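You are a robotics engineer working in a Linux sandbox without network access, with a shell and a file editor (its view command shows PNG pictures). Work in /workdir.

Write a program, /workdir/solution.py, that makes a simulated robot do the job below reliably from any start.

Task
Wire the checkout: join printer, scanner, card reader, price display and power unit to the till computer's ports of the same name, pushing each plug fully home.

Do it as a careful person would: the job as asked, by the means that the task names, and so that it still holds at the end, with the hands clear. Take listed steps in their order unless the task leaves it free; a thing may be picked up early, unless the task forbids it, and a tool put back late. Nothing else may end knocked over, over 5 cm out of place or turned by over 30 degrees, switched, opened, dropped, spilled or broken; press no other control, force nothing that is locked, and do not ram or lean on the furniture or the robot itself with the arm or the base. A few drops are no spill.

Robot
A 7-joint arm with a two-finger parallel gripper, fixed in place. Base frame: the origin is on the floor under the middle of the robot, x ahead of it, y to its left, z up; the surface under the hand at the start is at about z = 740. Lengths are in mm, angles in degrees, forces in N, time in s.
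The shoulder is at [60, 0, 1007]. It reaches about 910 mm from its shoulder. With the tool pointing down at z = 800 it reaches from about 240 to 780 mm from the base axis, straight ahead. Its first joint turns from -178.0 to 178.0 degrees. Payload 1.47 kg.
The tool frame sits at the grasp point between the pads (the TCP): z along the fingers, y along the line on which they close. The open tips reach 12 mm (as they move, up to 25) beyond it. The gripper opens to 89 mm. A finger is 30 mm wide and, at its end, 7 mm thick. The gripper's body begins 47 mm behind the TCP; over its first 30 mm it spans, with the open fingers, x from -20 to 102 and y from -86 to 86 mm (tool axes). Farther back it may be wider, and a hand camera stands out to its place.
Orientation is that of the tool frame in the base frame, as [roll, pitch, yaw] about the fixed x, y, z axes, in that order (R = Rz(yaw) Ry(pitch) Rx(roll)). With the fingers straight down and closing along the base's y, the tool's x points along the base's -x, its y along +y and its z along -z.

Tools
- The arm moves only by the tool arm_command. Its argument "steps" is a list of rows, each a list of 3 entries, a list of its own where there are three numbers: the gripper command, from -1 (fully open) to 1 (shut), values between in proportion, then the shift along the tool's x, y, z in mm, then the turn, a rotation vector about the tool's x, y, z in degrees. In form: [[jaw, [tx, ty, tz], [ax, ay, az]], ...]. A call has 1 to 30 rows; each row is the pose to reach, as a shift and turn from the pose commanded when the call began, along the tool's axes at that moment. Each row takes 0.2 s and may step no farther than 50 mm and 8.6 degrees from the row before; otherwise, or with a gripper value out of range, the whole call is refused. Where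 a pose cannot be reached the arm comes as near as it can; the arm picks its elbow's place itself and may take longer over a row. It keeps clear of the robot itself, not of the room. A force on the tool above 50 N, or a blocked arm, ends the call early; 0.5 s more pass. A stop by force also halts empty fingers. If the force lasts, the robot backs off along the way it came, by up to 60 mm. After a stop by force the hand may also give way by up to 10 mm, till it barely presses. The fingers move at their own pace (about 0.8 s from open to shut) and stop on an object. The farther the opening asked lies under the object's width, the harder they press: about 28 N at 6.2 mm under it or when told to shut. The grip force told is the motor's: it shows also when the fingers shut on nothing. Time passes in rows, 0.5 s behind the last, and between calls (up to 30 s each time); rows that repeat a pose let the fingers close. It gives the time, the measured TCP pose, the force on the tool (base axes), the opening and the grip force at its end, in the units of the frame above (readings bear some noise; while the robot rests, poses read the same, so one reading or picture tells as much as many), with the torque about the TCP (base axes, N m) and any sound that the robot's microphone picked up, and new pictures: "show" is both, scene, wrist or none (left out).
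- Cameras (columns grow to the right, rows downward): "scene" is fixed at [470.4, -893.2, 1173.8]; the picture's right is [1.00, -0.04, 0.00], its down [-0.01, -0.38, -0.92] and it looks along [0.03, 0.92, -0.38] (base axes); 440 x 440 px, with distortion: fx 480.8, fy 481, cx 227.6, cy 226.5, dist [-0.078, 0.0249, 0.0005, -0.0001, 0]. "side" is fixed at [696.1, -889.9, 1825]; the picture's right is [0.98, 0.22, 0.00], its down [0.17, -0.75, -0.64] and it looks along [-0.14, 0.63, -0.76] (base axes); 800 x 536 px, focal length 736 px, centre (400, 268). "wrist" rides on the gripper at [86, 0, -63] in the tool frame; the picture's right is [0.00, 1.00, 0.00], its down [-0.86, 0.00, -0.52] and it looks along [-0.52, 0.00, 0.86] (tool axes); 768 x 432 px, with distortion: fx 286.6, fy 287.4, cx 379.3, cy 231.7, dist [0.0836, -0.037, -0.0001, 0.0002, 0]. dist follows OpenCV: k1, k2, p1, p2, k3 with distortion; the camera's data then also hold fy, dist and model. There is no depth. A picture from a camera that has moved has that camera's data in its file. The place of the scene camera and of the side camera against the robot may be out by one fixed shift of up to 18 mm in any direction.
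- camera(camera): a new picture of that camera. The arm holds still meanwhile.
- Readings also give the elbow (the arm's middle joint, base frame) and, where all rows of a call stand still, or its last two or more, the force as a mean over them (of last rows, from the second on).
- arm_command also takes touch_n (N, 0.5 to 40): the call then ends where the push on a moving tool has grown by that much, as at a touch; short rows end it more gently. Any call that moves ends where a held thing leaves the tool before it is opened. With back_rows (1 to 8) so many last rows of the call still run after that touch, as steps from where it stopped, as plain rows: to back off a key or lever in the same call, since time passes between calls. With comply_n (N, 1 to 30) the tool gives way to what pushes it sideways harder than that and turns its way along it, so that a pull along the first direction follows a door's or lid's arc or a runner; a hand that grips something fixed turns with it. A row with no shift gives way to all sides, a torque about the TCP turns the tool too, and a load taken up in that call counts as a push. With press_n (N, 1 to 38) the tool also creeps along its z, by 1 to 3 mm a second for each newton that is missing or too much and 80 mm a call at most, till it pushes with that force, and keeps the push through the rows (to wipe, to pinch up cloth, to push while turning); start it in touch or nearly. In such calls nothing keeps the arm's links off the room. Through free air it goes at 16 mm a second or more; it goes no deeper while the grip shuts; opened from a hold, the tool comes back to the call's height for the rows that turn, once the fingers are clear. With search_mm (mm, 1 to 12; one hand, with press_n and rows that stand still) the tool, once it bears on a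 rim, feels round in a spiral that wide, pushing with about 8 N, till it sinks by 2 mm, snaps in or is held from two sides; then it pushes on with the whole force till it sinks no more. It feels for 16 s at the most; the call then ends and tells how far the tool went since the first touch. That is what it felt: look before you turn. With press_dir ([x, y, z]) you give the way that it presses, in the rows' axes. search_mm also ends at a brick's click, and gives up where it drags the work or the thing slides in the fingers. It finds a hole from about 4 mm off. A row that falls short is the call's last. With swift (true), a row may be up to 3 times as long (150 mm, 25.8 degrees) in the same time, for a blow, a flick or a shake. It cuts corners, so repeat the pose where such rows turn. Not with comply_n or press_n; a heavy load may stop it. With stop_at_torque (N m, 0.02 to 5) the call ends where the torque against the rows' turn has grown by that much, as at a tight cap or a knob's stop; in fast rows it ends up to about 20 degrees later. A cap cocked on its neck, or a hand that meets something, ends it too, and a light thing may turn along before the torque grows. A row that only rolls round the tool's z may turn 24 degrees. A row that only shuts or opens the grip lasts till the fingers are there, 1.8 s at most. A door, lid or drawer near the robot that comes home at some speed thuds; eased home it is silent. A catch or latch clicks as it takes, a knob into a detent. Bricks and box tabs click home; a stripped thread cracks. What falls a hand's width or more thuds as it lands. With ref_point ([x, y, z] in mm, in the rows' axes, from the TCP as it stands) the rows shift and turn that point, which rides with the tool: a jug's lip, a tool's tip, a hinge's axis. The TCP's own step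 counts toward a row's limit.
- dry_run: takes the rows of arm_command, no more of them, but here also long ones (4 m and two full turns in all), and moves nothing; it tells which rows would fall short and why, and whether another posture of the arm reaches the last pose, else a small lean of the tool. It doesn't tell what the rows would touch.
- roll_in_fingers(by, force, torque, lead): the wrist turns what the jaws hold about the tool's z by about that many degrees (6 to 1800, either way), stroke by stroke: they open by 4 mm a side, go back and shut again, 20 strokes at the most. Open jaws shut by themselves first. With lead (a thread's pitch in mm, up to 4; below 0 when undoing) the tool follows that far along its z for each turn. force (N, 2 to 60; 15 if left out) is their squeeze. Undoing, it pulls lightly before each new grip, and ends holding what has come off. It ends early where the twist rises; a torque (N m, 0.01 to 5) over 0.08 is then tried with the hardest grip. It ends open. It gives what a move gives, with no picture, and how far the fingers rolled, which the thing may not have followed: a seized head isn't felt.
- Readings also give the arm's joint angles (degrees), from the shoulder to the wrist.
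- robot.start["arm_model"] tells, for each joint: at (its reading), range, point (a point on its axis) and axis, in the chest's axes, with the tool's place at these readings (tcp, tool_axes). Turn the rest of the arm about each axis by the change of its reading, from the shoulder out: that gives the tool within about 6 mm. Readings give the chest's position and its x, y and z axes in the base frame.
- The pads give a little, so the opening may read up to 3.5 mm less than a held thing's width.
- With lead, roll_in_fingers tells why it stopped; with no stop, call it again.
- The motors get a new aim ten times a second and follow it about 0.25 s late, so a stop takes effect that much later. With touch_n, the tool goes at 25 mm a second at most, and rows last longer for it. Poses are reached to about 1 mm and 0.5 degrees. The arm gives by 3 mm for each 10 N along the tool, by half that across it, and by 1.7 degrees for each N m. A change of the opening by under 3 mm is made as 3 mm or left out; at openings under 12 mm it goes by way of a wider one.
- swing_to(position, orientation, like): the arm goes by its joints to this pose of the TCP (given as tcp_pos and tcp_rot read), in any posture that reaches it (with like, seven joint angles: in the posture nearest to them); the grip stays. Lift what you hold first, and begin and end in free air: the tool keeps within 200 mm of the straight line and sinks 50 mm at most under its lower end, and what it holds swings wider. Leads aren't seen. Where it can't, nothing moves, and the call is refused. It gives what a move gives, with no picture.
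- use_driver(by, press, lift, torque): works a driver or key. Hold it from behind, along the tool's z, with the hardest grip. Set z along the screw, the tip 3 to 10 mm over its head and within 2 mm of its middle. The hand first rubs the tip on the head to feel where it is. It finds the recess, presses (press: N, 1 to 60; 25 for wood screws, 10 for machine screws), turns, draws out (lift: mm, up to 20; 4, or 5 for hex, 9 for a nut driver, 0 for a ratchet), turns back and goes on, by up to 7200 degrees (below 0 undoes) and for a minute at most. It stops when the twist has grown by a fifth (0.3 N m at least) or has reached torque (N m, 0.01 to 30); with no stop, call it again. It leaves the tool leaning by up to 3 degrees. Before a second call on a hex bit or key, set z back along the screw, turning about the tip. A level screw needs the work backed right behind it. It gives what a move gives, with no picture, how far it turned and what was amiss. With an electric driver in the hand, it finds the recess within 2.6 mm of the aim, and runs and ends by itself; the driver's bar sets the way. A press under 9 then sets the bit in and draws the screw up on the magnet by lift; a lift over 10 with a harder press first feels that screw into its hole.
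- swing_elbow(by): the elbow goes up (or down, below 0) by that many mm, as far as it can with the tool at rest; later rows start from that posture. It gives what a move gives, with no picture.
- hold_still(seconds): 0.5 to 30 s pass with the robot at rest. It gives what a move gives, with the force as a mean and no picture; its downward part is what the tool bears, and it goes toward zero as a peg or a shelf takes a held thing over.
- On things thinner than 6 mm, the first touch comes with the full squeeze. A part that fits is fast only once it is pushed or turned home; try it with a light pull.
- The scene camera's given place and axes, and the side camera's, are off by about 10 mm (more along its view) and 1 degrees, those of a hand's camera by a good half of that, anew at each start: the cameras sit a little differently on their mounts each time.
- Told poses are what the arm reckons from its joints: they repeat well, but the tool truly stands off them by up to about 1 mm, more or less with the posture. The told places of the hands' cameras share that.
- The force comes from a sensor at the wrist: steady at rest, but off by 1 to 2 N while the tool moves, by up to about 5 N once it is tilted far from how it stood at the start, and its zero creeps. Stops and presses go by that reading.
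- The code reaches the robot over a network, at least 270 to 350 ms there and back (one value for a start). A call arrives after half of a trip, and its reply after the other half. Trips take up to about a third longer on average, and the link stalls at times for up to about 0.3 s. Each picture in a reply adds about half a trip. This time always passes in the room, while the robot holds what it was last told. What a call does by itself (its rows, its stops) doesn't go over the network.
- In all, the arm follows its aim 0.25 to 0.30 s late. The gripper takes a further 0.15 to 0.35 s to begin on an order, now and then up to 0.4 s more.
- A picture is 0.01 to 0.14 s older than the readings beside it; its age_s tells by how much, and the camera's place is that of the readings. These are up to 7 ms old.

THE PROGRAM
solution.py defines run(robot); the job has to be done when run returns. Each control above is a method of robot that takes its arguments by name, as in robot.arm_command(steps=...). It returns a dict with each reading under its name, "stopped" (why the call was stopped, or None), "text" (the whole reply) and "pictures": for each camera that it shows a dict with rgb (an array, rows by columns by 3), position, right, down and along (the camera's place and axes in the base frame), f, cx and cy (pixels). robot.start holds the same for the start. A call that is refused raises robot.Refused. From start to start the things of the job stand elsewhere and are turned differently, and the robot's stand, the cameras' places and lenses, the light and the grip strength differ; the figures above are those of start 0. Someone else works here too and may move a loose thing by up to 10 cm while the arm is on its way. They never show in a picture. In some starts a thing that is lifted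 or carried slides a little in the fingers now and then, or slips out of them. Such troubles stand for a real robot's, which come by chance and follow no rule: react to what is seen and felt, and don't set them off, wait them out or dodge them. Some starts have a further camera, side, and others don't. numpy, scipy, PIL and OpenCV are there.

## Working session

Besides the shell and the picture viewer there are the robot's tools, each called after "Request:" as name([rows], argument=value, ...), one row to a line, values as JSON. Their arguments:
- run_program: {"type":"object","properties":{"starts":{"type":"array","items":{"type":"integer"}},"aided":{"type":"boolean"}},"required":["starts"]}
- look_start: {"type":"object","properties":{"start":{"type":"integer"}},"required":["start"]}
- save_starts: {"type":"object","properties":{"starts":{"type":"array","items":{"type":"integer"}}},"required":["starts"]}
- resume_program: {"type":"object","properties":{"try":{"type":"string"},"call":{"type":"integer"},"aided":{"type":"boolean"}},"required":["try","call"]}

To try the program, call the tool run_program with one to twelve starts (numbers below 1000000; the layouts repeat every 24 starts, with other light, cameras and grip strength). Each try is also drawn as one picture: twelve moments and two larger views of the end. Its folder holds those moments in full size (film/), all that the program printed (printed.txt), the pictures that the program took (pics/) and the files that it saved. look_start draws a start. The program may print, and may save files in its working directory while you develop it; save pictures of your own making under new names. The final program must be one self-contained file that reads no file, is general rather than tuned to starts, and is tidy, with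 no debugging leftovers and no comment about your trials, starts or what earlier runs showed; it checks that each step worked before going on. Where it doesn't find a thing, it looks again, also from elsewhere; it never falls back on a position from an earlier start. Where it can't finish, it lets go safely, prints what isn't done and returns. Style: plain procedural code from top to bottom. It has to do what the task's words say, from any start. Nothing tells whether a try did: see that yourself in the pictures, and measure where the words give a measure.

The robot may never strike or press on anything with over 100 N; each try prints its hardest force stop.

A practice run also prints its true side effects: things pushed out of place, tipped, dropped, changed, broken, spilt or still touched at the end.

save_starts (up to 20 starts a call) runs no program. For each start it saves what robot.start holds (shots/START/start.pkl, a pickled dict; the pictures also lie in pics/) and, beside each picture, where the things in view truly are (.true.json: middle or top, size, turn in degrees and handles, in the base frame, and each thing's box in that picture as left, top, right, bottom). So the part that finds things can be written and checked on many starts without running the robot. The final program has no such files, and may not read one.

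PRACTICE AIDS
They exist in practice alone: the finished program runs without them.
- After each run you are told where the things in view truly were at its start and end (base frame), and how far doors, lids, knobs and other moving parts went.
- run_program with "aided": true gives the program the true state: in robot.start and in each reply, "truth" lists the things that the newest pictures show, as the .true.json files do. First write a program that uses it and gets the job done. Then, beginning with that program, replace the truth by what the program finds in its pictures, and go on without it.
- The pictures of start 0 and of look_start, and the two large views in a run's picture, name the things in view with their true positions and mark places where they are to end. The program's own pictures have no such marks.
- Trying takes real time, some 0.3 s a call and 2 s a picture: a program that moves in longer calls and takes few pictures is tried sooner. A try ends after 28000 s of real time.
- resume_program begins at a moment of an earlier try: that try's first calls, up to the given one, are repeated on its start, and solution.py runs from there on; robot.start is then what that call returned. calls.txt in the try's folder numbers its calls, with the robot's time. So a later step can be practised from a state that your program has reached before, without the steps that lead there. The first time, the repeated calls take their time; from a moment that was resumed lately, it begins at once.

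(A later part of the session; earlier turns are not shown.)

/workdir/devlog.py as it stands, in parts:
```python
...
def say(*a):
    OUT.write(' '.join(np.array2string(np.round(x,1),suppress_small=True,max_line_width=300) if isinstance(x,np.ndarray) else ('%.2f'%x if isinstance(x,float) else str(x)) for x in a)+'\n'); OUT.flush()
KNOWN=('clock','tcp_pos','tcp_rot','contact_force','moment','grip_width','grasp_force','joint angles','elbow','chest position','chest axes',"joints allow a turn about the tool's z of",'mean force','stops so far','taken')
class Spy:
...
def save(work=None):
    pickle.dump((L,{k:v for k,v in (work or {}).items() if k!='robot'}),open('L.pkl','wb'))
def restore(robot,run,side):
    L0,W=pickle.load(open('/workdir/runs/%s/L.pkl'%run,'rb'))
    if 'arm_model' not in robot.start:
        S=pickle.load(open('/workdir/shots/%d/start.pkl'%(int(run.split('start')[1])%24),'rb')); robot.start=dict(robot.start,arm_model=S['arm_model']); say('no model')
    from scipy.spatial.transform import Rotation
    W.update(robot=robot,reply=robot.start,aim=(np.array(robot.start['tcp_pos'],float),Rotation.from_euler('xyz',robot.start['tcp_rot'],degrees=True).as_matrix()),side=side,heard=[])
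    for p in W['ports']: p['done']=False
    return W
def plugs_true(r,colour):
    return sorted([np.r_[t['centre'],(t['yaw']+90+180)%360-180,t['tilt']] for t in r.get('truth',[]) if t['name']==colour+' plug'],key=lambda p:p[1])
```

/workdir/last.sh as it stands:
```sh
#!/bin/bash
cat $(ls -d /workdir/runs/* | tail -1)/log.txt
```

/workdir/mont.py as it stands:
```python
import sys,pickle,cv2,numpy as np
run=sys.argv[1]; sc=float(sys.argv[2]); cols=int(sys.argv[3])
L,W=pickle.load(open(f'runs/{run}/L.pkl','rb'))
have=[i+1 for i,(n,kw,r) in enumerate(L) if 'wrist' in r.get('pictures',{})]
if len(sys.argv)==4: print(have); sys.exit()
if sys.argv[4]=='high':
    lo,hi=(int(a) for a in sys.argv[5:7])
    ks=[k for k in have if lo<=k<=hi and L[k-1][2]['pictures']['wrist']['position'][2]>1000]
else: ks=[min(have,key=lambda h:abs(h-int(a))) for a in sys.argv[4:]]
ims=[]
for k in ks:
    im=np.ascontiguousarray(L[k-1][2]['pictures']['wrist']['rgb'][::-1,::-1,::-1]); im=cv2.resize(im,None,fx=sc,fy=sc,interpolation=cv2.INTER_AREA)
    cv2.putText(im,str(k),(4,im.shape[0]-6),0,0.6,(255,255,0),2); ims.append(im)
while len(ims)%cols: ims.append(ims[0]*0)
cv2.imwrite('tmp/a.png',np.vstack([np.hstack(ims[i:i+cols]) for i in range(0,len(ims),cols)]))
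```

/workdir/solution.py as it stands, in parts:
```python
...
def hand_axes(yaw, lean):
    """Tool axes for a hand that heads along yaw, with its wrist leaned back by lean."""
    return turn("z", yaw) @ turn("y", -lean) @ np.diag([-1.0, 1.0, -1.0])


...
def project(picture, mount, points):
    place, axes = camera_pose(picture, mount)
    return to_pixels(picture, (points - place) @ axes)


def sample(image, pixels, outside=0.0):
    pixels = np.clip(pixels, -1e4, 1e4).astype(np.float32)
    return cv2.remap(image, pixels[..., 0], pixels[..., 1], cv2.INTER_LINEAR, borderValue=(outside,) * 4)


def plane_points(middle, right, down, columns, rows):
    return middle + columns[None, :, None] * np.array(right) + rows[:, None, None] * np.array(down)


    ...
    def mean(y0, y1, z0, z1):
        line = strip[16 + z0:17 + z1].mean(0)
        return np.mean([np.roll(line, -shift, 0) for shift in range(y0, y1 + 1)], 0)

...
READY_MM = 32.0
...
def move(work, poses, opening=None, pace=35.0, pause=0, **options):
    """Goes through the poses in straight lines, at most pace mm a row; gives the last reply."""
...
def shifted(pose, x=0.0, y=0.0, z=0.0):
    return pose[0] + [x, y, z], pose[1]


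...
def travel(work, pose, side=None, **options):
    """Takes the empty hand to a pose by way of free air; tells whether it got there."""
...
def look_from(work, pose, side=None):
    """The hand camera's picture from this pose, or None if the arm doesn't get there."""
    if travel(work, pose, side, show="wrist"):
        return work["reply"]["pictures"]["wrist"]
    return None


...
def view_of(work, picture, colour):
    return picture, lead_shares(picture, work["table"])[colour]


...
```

View /workdir/tmp/a.png

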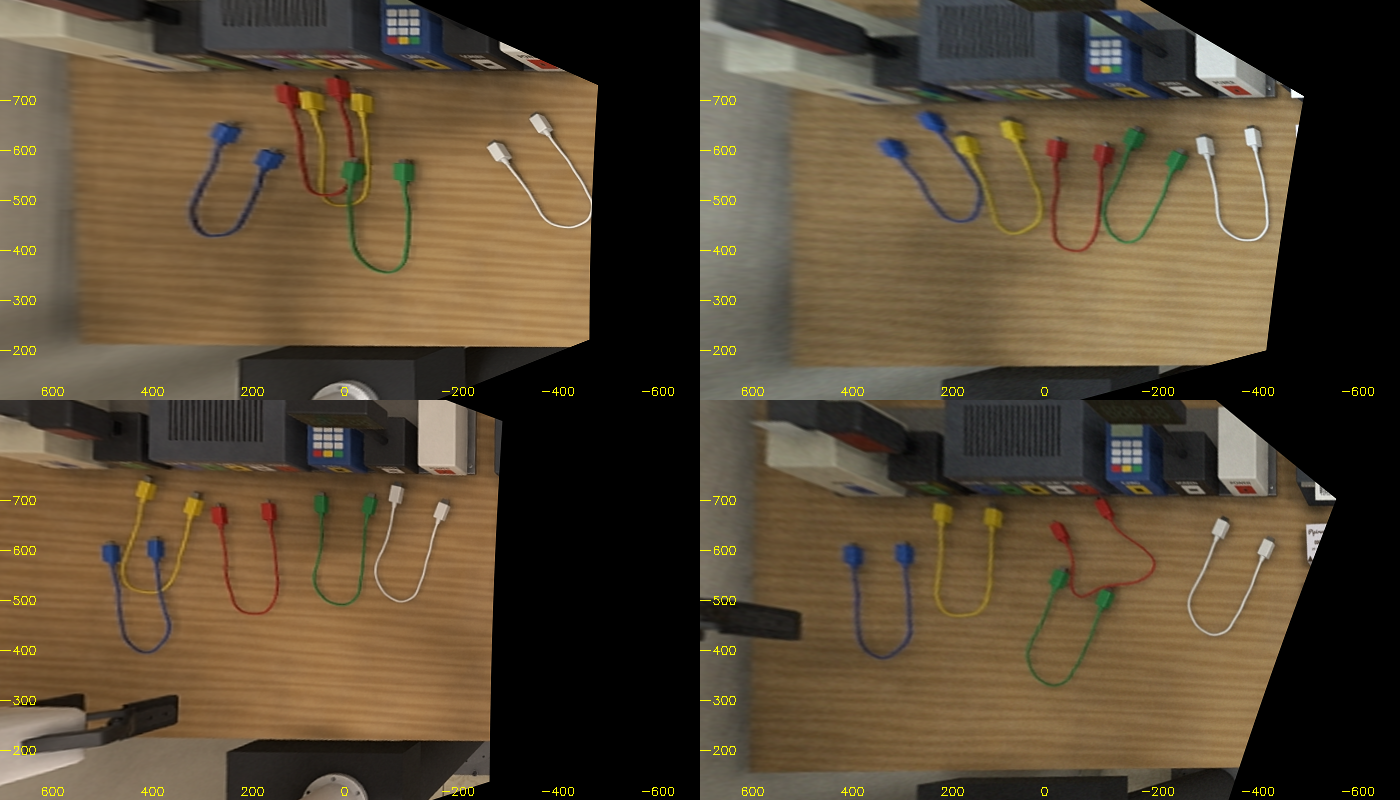

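```bash
cd /workdir && cat > exp.py <<'EOF'


import sys; sys.path.insert(0,'/workdir')
from devlog import *
def apex(work,pic,colour):
    P=plugs_true(work['reply'],colour)
    xs,ys=np.arange(220,700.),np.arange(-600,600.)
    pts=plane_points(np.array([0,0,743.]),[0,1,0],[1,0,0],ys,xs)
    m=sample(view_of(work,pic,colour)[1],project(pic,work['mount'],pts))>0.4
    q=pts[m][:,:2]; d=np.min([np.linalg.norm(q-p[:2],axis=1) for p in P],0); d[d>240]=0
    a=q[np.argmax(d)]; near=q[np.linalg.norm(q-a,axis=1)<14]; c=near.mean(0); t=np.linalg.svd(near-c)[2][0]
    return c,np.degrees(np.arctan2(t[1],t[0]))
def rep(work,tag,colour): say(tag,*plugs_true(work['reply'],colour),work['reply']['contact_force'],work['reply']['grip_width'])
def take(work,colour,y):
    pic=look_from(work,(np.array([450,y,990.]),hand_axes(-30,0)))
    c,t=apex(work,pic,colour); t=(t%180)-180; rep(work,'before',colour); say('apex',c,t)
    g=np.array([*c,740+24.8+0.5]),hand_axes(t,0)
    travel(work,shifted(g,z=20),work['side']); move(work,[g],touch_n=4,pace=5); move(work,[work['aim']],0.0,show='both'); rep(work,'held',colour)
    return g
def drop(work,colour):
    move(work,[work['aim']],READY_MM); move(work,[shifted(work['aim'],z=200)],show='both'); rep(work,'laid',colour)
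def run(robot):
    robot=Spy(robot); work=restore(robot,'009_start3',-1)
    g=take(work,'yellow',100)
    move(work,[shifted(g,z=10),shifted(g,x=-170,z=10)],pace=20,show='both'); rep(work,'dragged',colour='yellow')
    move(work,[shifted(g,x=-170,z=3)]); drop(work,'yellow')
    g=take(work,'red',-50)
    move(work,[shifted(g,x=30,z=80),shifted(g,x=90,z=170)],pace=20,show='both'); rep(work,'half','red')
    move(work,[shifted(g,x=150,z=260)],pace=20,show='both'); rep(work,'up','red')
    g=shifted(g,x=0,y=140)
    move(work,[shifted(g,x=150,z=260)],pace=20,show='both',pause=4); rep(work,'over','red')
    move(work,[shifted(g,x=150,z=215),shifted(g,x=90,z=170)],pace=15,show='both'); rep(work,'half','red')
    move(work,[shifted(g,x=30,z=80),shifted(g,z=3)],pace=15); drop(work,'red')
    save(work)
EOF
cat src/[a-f]*.py exp.py > solution.py
```

```text
(no output)
```

Request:
resume_program(try="009_start3", call=17, aided=true)

```text
start 3: the program ran to its end; ended at 104 s after 19 calls; force stops 0; side effects: none; picture: runs/010_start3/film.png
truly, at the start (base frame, mm): blue lead middle [553.0, 194.0, 743.0]; blue plug middle [627.0, 299.0, 746.0], turned -57.0 degrees; blue plug middle [679.0, 218.0, 746.0], turned -57.0 degrees; green lead middle [511.0, -177.0, 743.0]; green plug middle [640.0, -189.0, 746.0], turned -118.0 degrees; green plug middle [595.0, -274.0, 746.0], turned -118.0 degrees; yellow lead middle [531.0, 66.0, 743.0]; yellow plug middle [632.0, 147.0, 746.0], turned -73.0 degrees; yellow plug middle [660.0, 55.0, 746.0], turned -73.0 degrees; white lead middle [511.0, -398.0, 743.0]; white plug middle [621.0, -332.0, 746.0], turned -81.0 degrees; white plug middle [636.0, -426.0, 746.0], turned -81.0 degrees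; red lead middle [497.0, -63.0, 743.0]; red plug middle [621.0, -33.0, 746.0], turned -97.0 degrees; red plug middle [609.0, -128.0, 746.0], turned -102.0 degrees
truly, at the end (base frame, mm): blue lead middle [552.0, 195.0, 743.0]; blue plug middle [627.0, 299.0, 746.0], turned -57.0 degrees; blue plug middle [679.0, 218.0, 746.0], turned -57.0 degrees; green lead middle [511.0, -177.0, 743.0]; green plug middle [640.0, -189.0, 746.0], turned -118.0 degrees; green plug middle [595.0, -274.0, 746.0], turned -118.0 degrees; yellow lead middle [360.0, 56.0, 743.0]; yellow plug middle [467.0, 115.0, 746.0], turned -85.0 degrees; yellow plug middle [493.0, 23.0, 746.0], turned -84.0 degrees; white lead middle [511.0, -398.0, 743.0]; white plug middle [621.0, -332.0, 746.0], turned -81.0 degrees; white plug middle [636.0, -426.0, 746.0], turned -81.0 degrees; red lead middle [489.0, 63.0, 752.0]; red plug middle [534.0, 108.0, 750.0], turned 15.0 degrees; red plug middle [518.0, 80.0, 746.0], turned -134.0 degrees
```

```bash
cd /workdir && ./last.sh; cat >> mont.py <<'EOF'
EOF
cat > scn.py <<'EOF'
import sys,pickle,cv2,numpy as np
L,W=pickle.load(open(f'runs/{sys.argv[1]}/L.pkl','rb'))
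ims=[]
for k,(n,kw,r) in enumerate(L):
    if 'scene' in r.get('pictures',{}):
        im=np.ascontiguousarray(r['pictures']['scene']['rgb'][90:330,110:350,::-1]); im=cv2.resize(im,None,fx=1.3,fy=1.3,interpolation=cv2.INTER_CUBIC)
        cv2.putText(im,str(k+1),(4,im.shape[0]-6),0,0.6,(255,255,0),2); ims.append(im)
cols=5
while len(ims)%cols: ims.append(ims[0]*0)
cv2.imwrite('tmp/a.png',np.vstack([np.hstack(ims[i:i+cols]) for i in range(0,len(ims),cols)]))
EOF
python3 scn.py 010_start3
```

```text
before [660.  55. 746.  17.  90.] [632. 147. 746.  17.  90.] [0.2, 0.0, -0.4] 32.50
apex [462.3  43.3] -67.21
held [660.  55. 746.  17.  90.] [631. 147. 746.  17.  90.] [0.5, 0.6, 0.6] 3.60
dragged [493.  23. 746.   6.  90.] [468. 115. 746.   4.  90.] [-0.2, 0.3, -1.0] 3.20
laid [493.  23. 746.   6.  90.] [467. 115. 746.   4.  90.] [-0.1, 0.6, -0.2] 32.50
before [ 609. -128.  746.  -12.   90.] [621. -33. 746.  -7.  90.] [-0.1, 0.3, 0.0] 32.50
apex [421.8 -56.1] -99.00
held [ 605. -127.  746.  -10.   90.] [619. -33. 746.  -7.  90.] [0.3, 0.2, 0.7] 3.60
half [ 594. -120.  753.  -18.   65.] [620. -34. 754.  -4.  61.] [-0.2, 0.3, -0.5] 3.20
up [ 626. -106.  810.  -14.   19.] [644. -34. 813.  -5.  19.] [0.5, -0.4, -0.7] 3.20
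over [620.  27. 808. -14.  18.] [615. 102. 802.  -6.  10.] [0.0, 0.2, -0.2] 2.90
half [519.  81. 751. -33.  73.] [533. 105. 757. -38.  65.] [-0.2, -0.2, -0.2] 2.50
laid [518.  80. 746. -44.  90.] [534. 108. 750. 105.  87.] [0.3, 0.4, -0.1] 31.90
```

View /workdir/tmp/a.png

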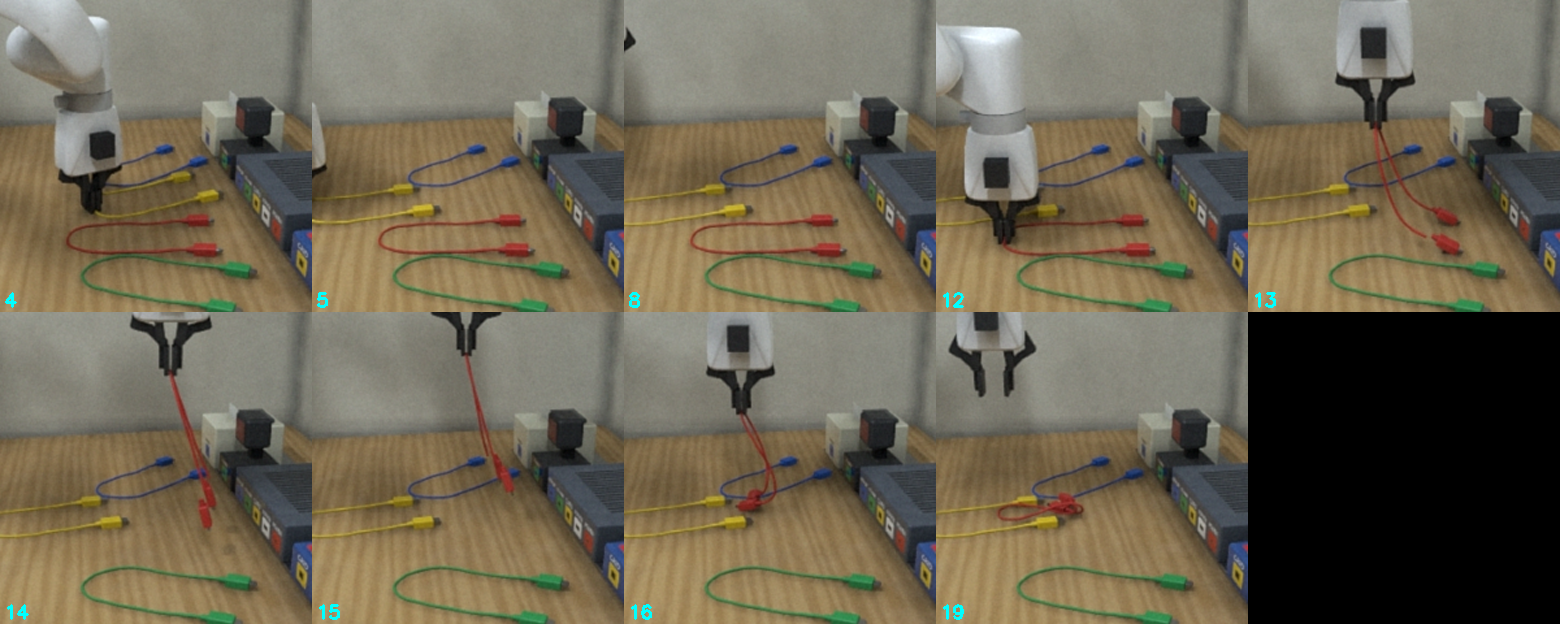

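```bash
cd /workdir && python3 - <<'EOF'
s=open('exp.py').read()
s=s[:s.index('def run(robot)')]+'''def glide(work,path,**kw):
    move(work,path,pace=50,**kw)
def ease(a,b,n): return [(a[0]+(b[0]-a[0])*(1-np.cos(np.pi*k/n))/2,b[1]) for k in range(1,n+1)]
def carry(work,colour,y0,to,watch=0):
    g=take(work,colour,y0)
    move(work,[shifted(g,x=30,z=140)],pace=20)
    move(work,[shifted(g,x=60,z=225)],pace=4)
    move(work,[shifted(g,x=60,z=255)],pace=10,show='scene'); rep(work,'up %.0f'%work['aim'][0][0],colour)
    for k in range(watch): move(work,[work['aim']],pause=k,show='scene'); rep(work,'wait',colour)
    top=np.array([to[0],to[1],g[0][2]]),hand_axes(-90,0)
    glide(work,ease(work['aim'],shifted(top,z=255),16),show='scene'); rep(work,'over %.0f'%to[0],colour)
    move(work,[shifted(top,z=222),shifted(top,x=-60,z=205),shifted(top,x=-120,z=175)],pace=10,show='scene'); rep(work,'half',colour)
    move(work,[shifted(top,x=-180,z=110),shifted(top,x=-220,z=3)],pace=15)
    move(work,[work['aim']],READY_MM); move(work,[shifted(work['aim'],z=100)],show='scene'); rep(work,'laid',colour)
def run(robot):
    robot=Spy(robot); work=restore(robot,'009_start3',-1)
    carry(work,'yellow',100,(480,60),4)
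    carry(work,'green',-100,(650,110))
    carry(work,'red',-50,(620,-200))
    save(work)
'''
s=s.replace("0.0,show='both'); rep(work,'held',colour)","0.0)")
open('exp.py','w').write(s)
EOF
cat src/[a-f]*.py exp.py > solution.py; sed -i 's/\[90:330,110:350,::-1\]/[70:370,20:350,::-1]/; s/fx=1.3,fy=1.3/fx=0.9,fy=0.9/' scn.py
```

```text
(no output)
```

Request:
resume_program(try="009_start3", call=17, aided=true)

```text
start 3: the program ran to its end; ended at 172 s after 40 calls; force stops 0; side effects: none; picture: runs/011_start3/film.png
truly, at the start (base frame, mm): blue lead middle [553.0, 194.0, 743.0]; blue plug middle [627.0, 299.0, 746.0], turned -57.0 degrees; blue plug middle [679.0, 218.0, 746.0], turned -57.0 degrees; green lead middle [511.0, -177.0, 743.0]; green plug middle [640.0, -189.0, 746.0], turned -118.0 degrees; green plug middle [595.0, -274.0, 746.0], turned -118.0 degrees; yellow lead middle [531.0, 66.0, 743.0]; yellow plug middle [632.0, 147.0, 746.0], turned -73.0 degrees; yellow plug middle [660.0, 55.0, 746.0], turned -73.0 degrees; white lead middle [511.0, -398.0, 743.0]; white plug middle [621.0, -332.0, 746.0], turned -81.0 degrees; white plug middle [636.0, -426.0, 746.0], turned -81.0 degrees; red lead middle [497.0, -63.0, 743.0]; red plug middle [621.0, -33.0, 746.0], turned -97.0 degrees; red plug middle [609.0, -128.0, 746.0], turned -102.0 degrees
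truly, at the end (base frame, mm): blue lead middle [553.0, 194.0, 743.0]; blue plug middle [627.0, 299.0, 746.0], turned -57.0 degrees; blue plug middle [679.0, 218.0, 746.0], turned -57.0 degrees; green lead middle [505.0, 108.0, 748.0]; green plug middle [625.0, 126.0, 746.0], turned -93.0 degrees; green plug middle [622.0, 87.0, 746.0], turned -85.0 degrees; yellow lead middle [338.0, 58.0, 743.0]; yellow plug middle [460.0, 77.0, 746.0], turned -91.0 degrees; yellow plug middle [457.0, 50.0, 746.0], turned -83.0 degrees; white lead middle [511.0, -398.0, 743.0]; white plug middle [621.0, -332.0, 746.0], turned -81.0 degrees; white plug middle [636.0, -426.0, 746.0], turned -81.0 degrees; red lead middle [493.0, -199.0, 743.0]; red plug middle [610.0, -182.0, 746.0], turned -97.0 degrees; red plug middle [612.0, -206.0, 746.0], turned -75.0 degrees; orange gum box middle [508.0, -560.0, 758.0], turned -92.0 degrees
```

```bash
cd /workdir && ./last.sh; python3 scn.py 011_start3
```

```text
before [660.  55. 746.  17.  90.] [632. 147. 746.  17.  90.] [0.2, 0.0, -0.2] 32.50
apex [461.2  46.5] -69.00
up 521 [591.  25. 802.  19.  19.] [502.  59. 796.  24.   4.] [-0.4, 0.1, -0.8] 3.20
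wait [570.  34. 795.  21.  13.] [498.  66. 795.  24.   3.] [-0.5, 0.4, -0.8] 3.20
wait [481.  16. 796.  15.  11.] [519.  80. 795.  21.   5.] [-0.5, 0.3, -0.7] 3.20
wait [551.  23. 791.  18.   8.] [496.  60. 795.  23.   4.] [-0.4, 0.0, -1.1] 2.90
wait [501.  13. 792.  17.   6.] [520.  72. 794.  22.   5.] [-0.5, 0.1, -0.9] 2.90
over 480 [474.  40. 790.  -2.   2.] [449.  75. 793.   3.   7.] [-0.1, 0.1, -0.5] 2.50
half [436.  43. 751.  -3.  74.] [475.  83. 767.   2.   0.] [0.6, 0.2, 0.0] 2.10
laid [457.  50. 746.   7.  90.] [460.  77. 746.  -1.  90.] [0.4, -0.1, 0.8] 31.50
before [ 595. -274.  746.  -28.   90.] [ 640. -189.  746.  -28.   90.] [0.1, 0.2, -0.3] 31.90
apex [ 445.7 -143.8] -126.93
up 506 [ 478. -169.  794.  -40.    3.] [ 526. -125.  796.  -29.    3.] [-0.4, 0.6, -0.5] 2.90
over 650 [644.  87. 791.  -4.   1.] [660. 133. 793.   8.   4.] [-0.3, -0.1, 0.1] 2.90
half [637.  86. 753.  -3.  63.] [624. 128. 753.   0.  64.] [-0.9, 0.5, -0.3] 2.90
laid [622.  87. 746.   5.  90.] [625. 126. 746.  -3.  90.] [-0.1, 0.5, -0.4] 32.50
before [ 609. -128.  746.  -12.   90.] [621. -33. 746.  -7.  90.] [-0.3, 0.6, 0.4] 32.50
apex [421.2 -55.1] -98.82
up 481 [476. -83. 793. -13.   2.] [482. -23. 793.  -6.   1.] [0.1, 0.4, -0.1] 2.10
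over 620 [ 612. -239.  792.   -5.    4.] [ 618. -172.  791.    3.    1.] [-0.3, 0.1, -0.4] 1.10
half [ 598. -211.  753.    4.   66.] [ 604. -178.  753.    3.   66.] [-0.2, -0.1, -0.2] 0.00
laid [ 612. -206.  746.   15.   90.] [ 610. -182.  746.   -7.   90.] [-0.3, 0.0, -0.5] 31.90
```

View /workdir/tmp/a.png

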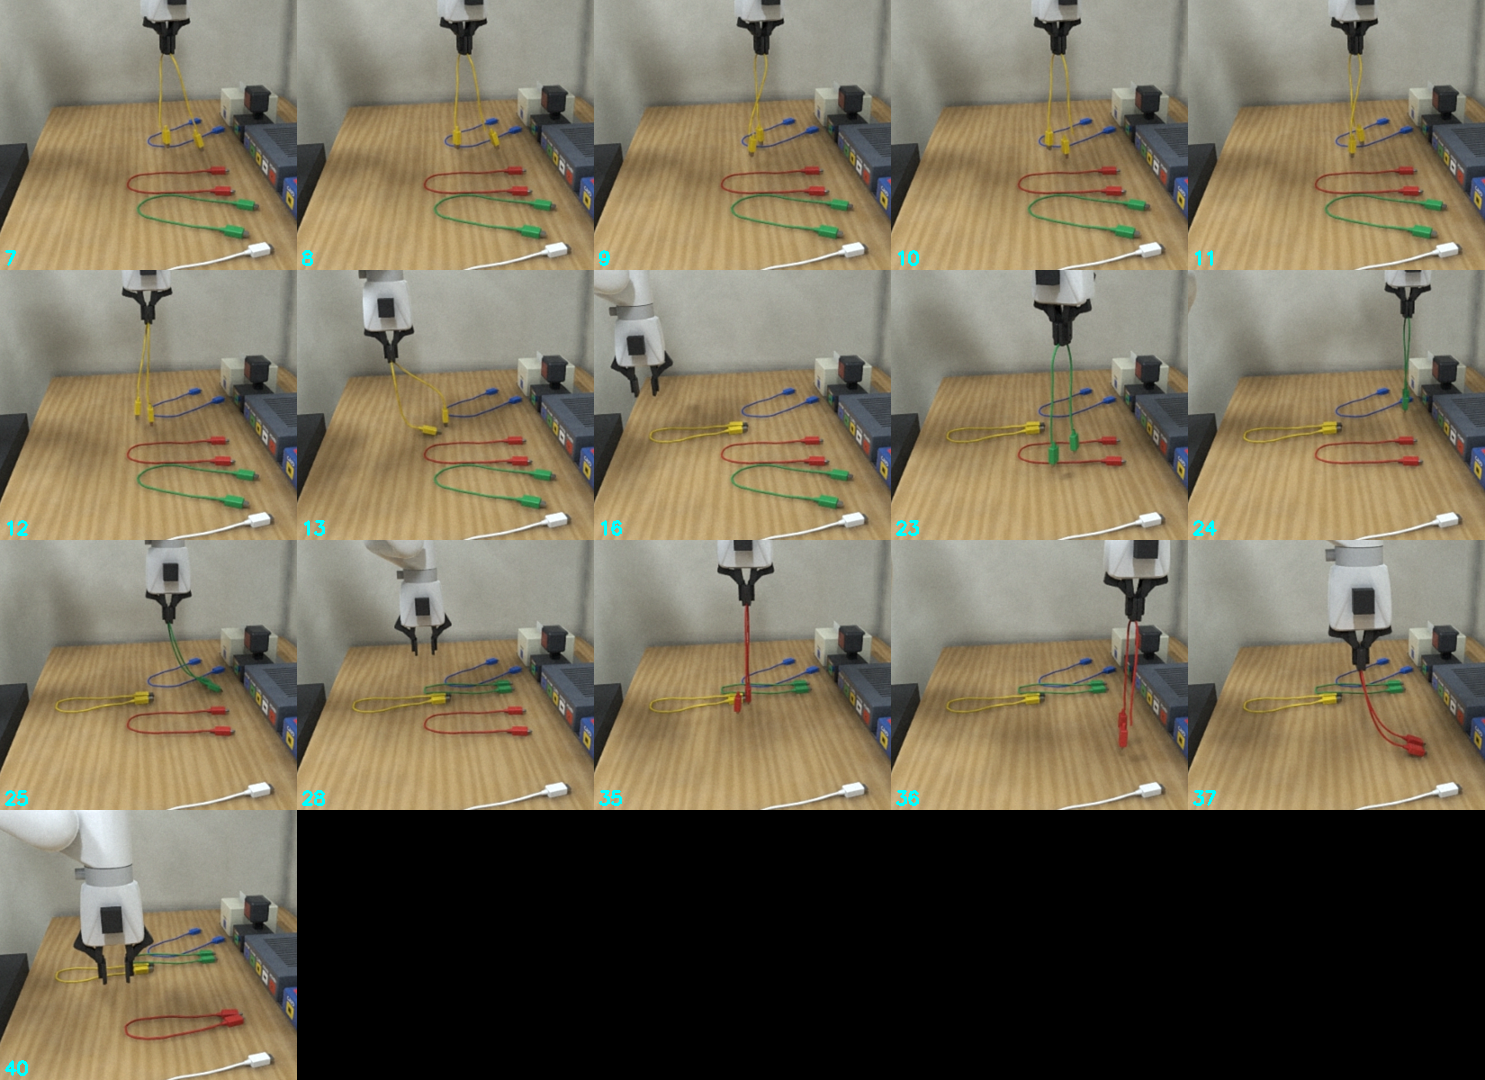

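```bash
cd /workdir && python3 - <<'EOF'
import pickle,cv2,numpy as np
L,W=pickle.load(open('runs/009_start3/L.pkl','rb'))
ims=[]
for k in (20,23,24,25,39,66,67,68,112,113):
    im=np.ascontiguousarray(L[k-1][2]['pictures']['wrist']['rgb'][150:400,280:480][::-1,::-1,::-1]); im=cv2.resize(im,None,fx=1.6,fy=1.6,interpolation=cv2.INTER_CUBIC)
    cv2.putText(im,str(k),(4,im.shape[0]-6),0,0.6,(255,255,0),2); ims.append(im)
cv2.imwrite('tmp/a.png',np.vstack([np.hstack(ims[:5]),np.hstack(ims[5:])]))
print(L[36][2]['text']); print([k for k in L[36][2]])
EOF
```

```text
clock: 91.8
tcp_pos: [690.0, 286.0, 793.5]
tcp_rot: [-179.9, 13.6, -179.8]
contact_force: [-9.4, -3.3, 1.0]
moment: [-0.04, 0.18, -0.06]
grip_width: 18.8
grasp_force: 27.8
joint angles: [-12.7, 68.5, 64.6, 76.8, -74.2, 64.9, -120.9]
elbow: [344.1, -15.1, 1094.0]
joints allow a turn about the tool's z of: [350.0, -50.0]
chest position: [-0.2, -0.3, 1006.9]
chest axes: [[1.0, 0.0, 0.0002], [0.0, 1.0, 0.0001], [-0.0002, -0.0001, 1.0]]
heard: snap
['stopped', 'text', 'clock', 'tcp_pos', 'tcp_rot', 'contact_force', 'moment', 'grip_width', 'grasp_force', 'joint angles', 'elbow', "joints allow a turn about the tool's z of", 'chest position', 'chest axes', 'heard', 'truth', 'pictures']
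```

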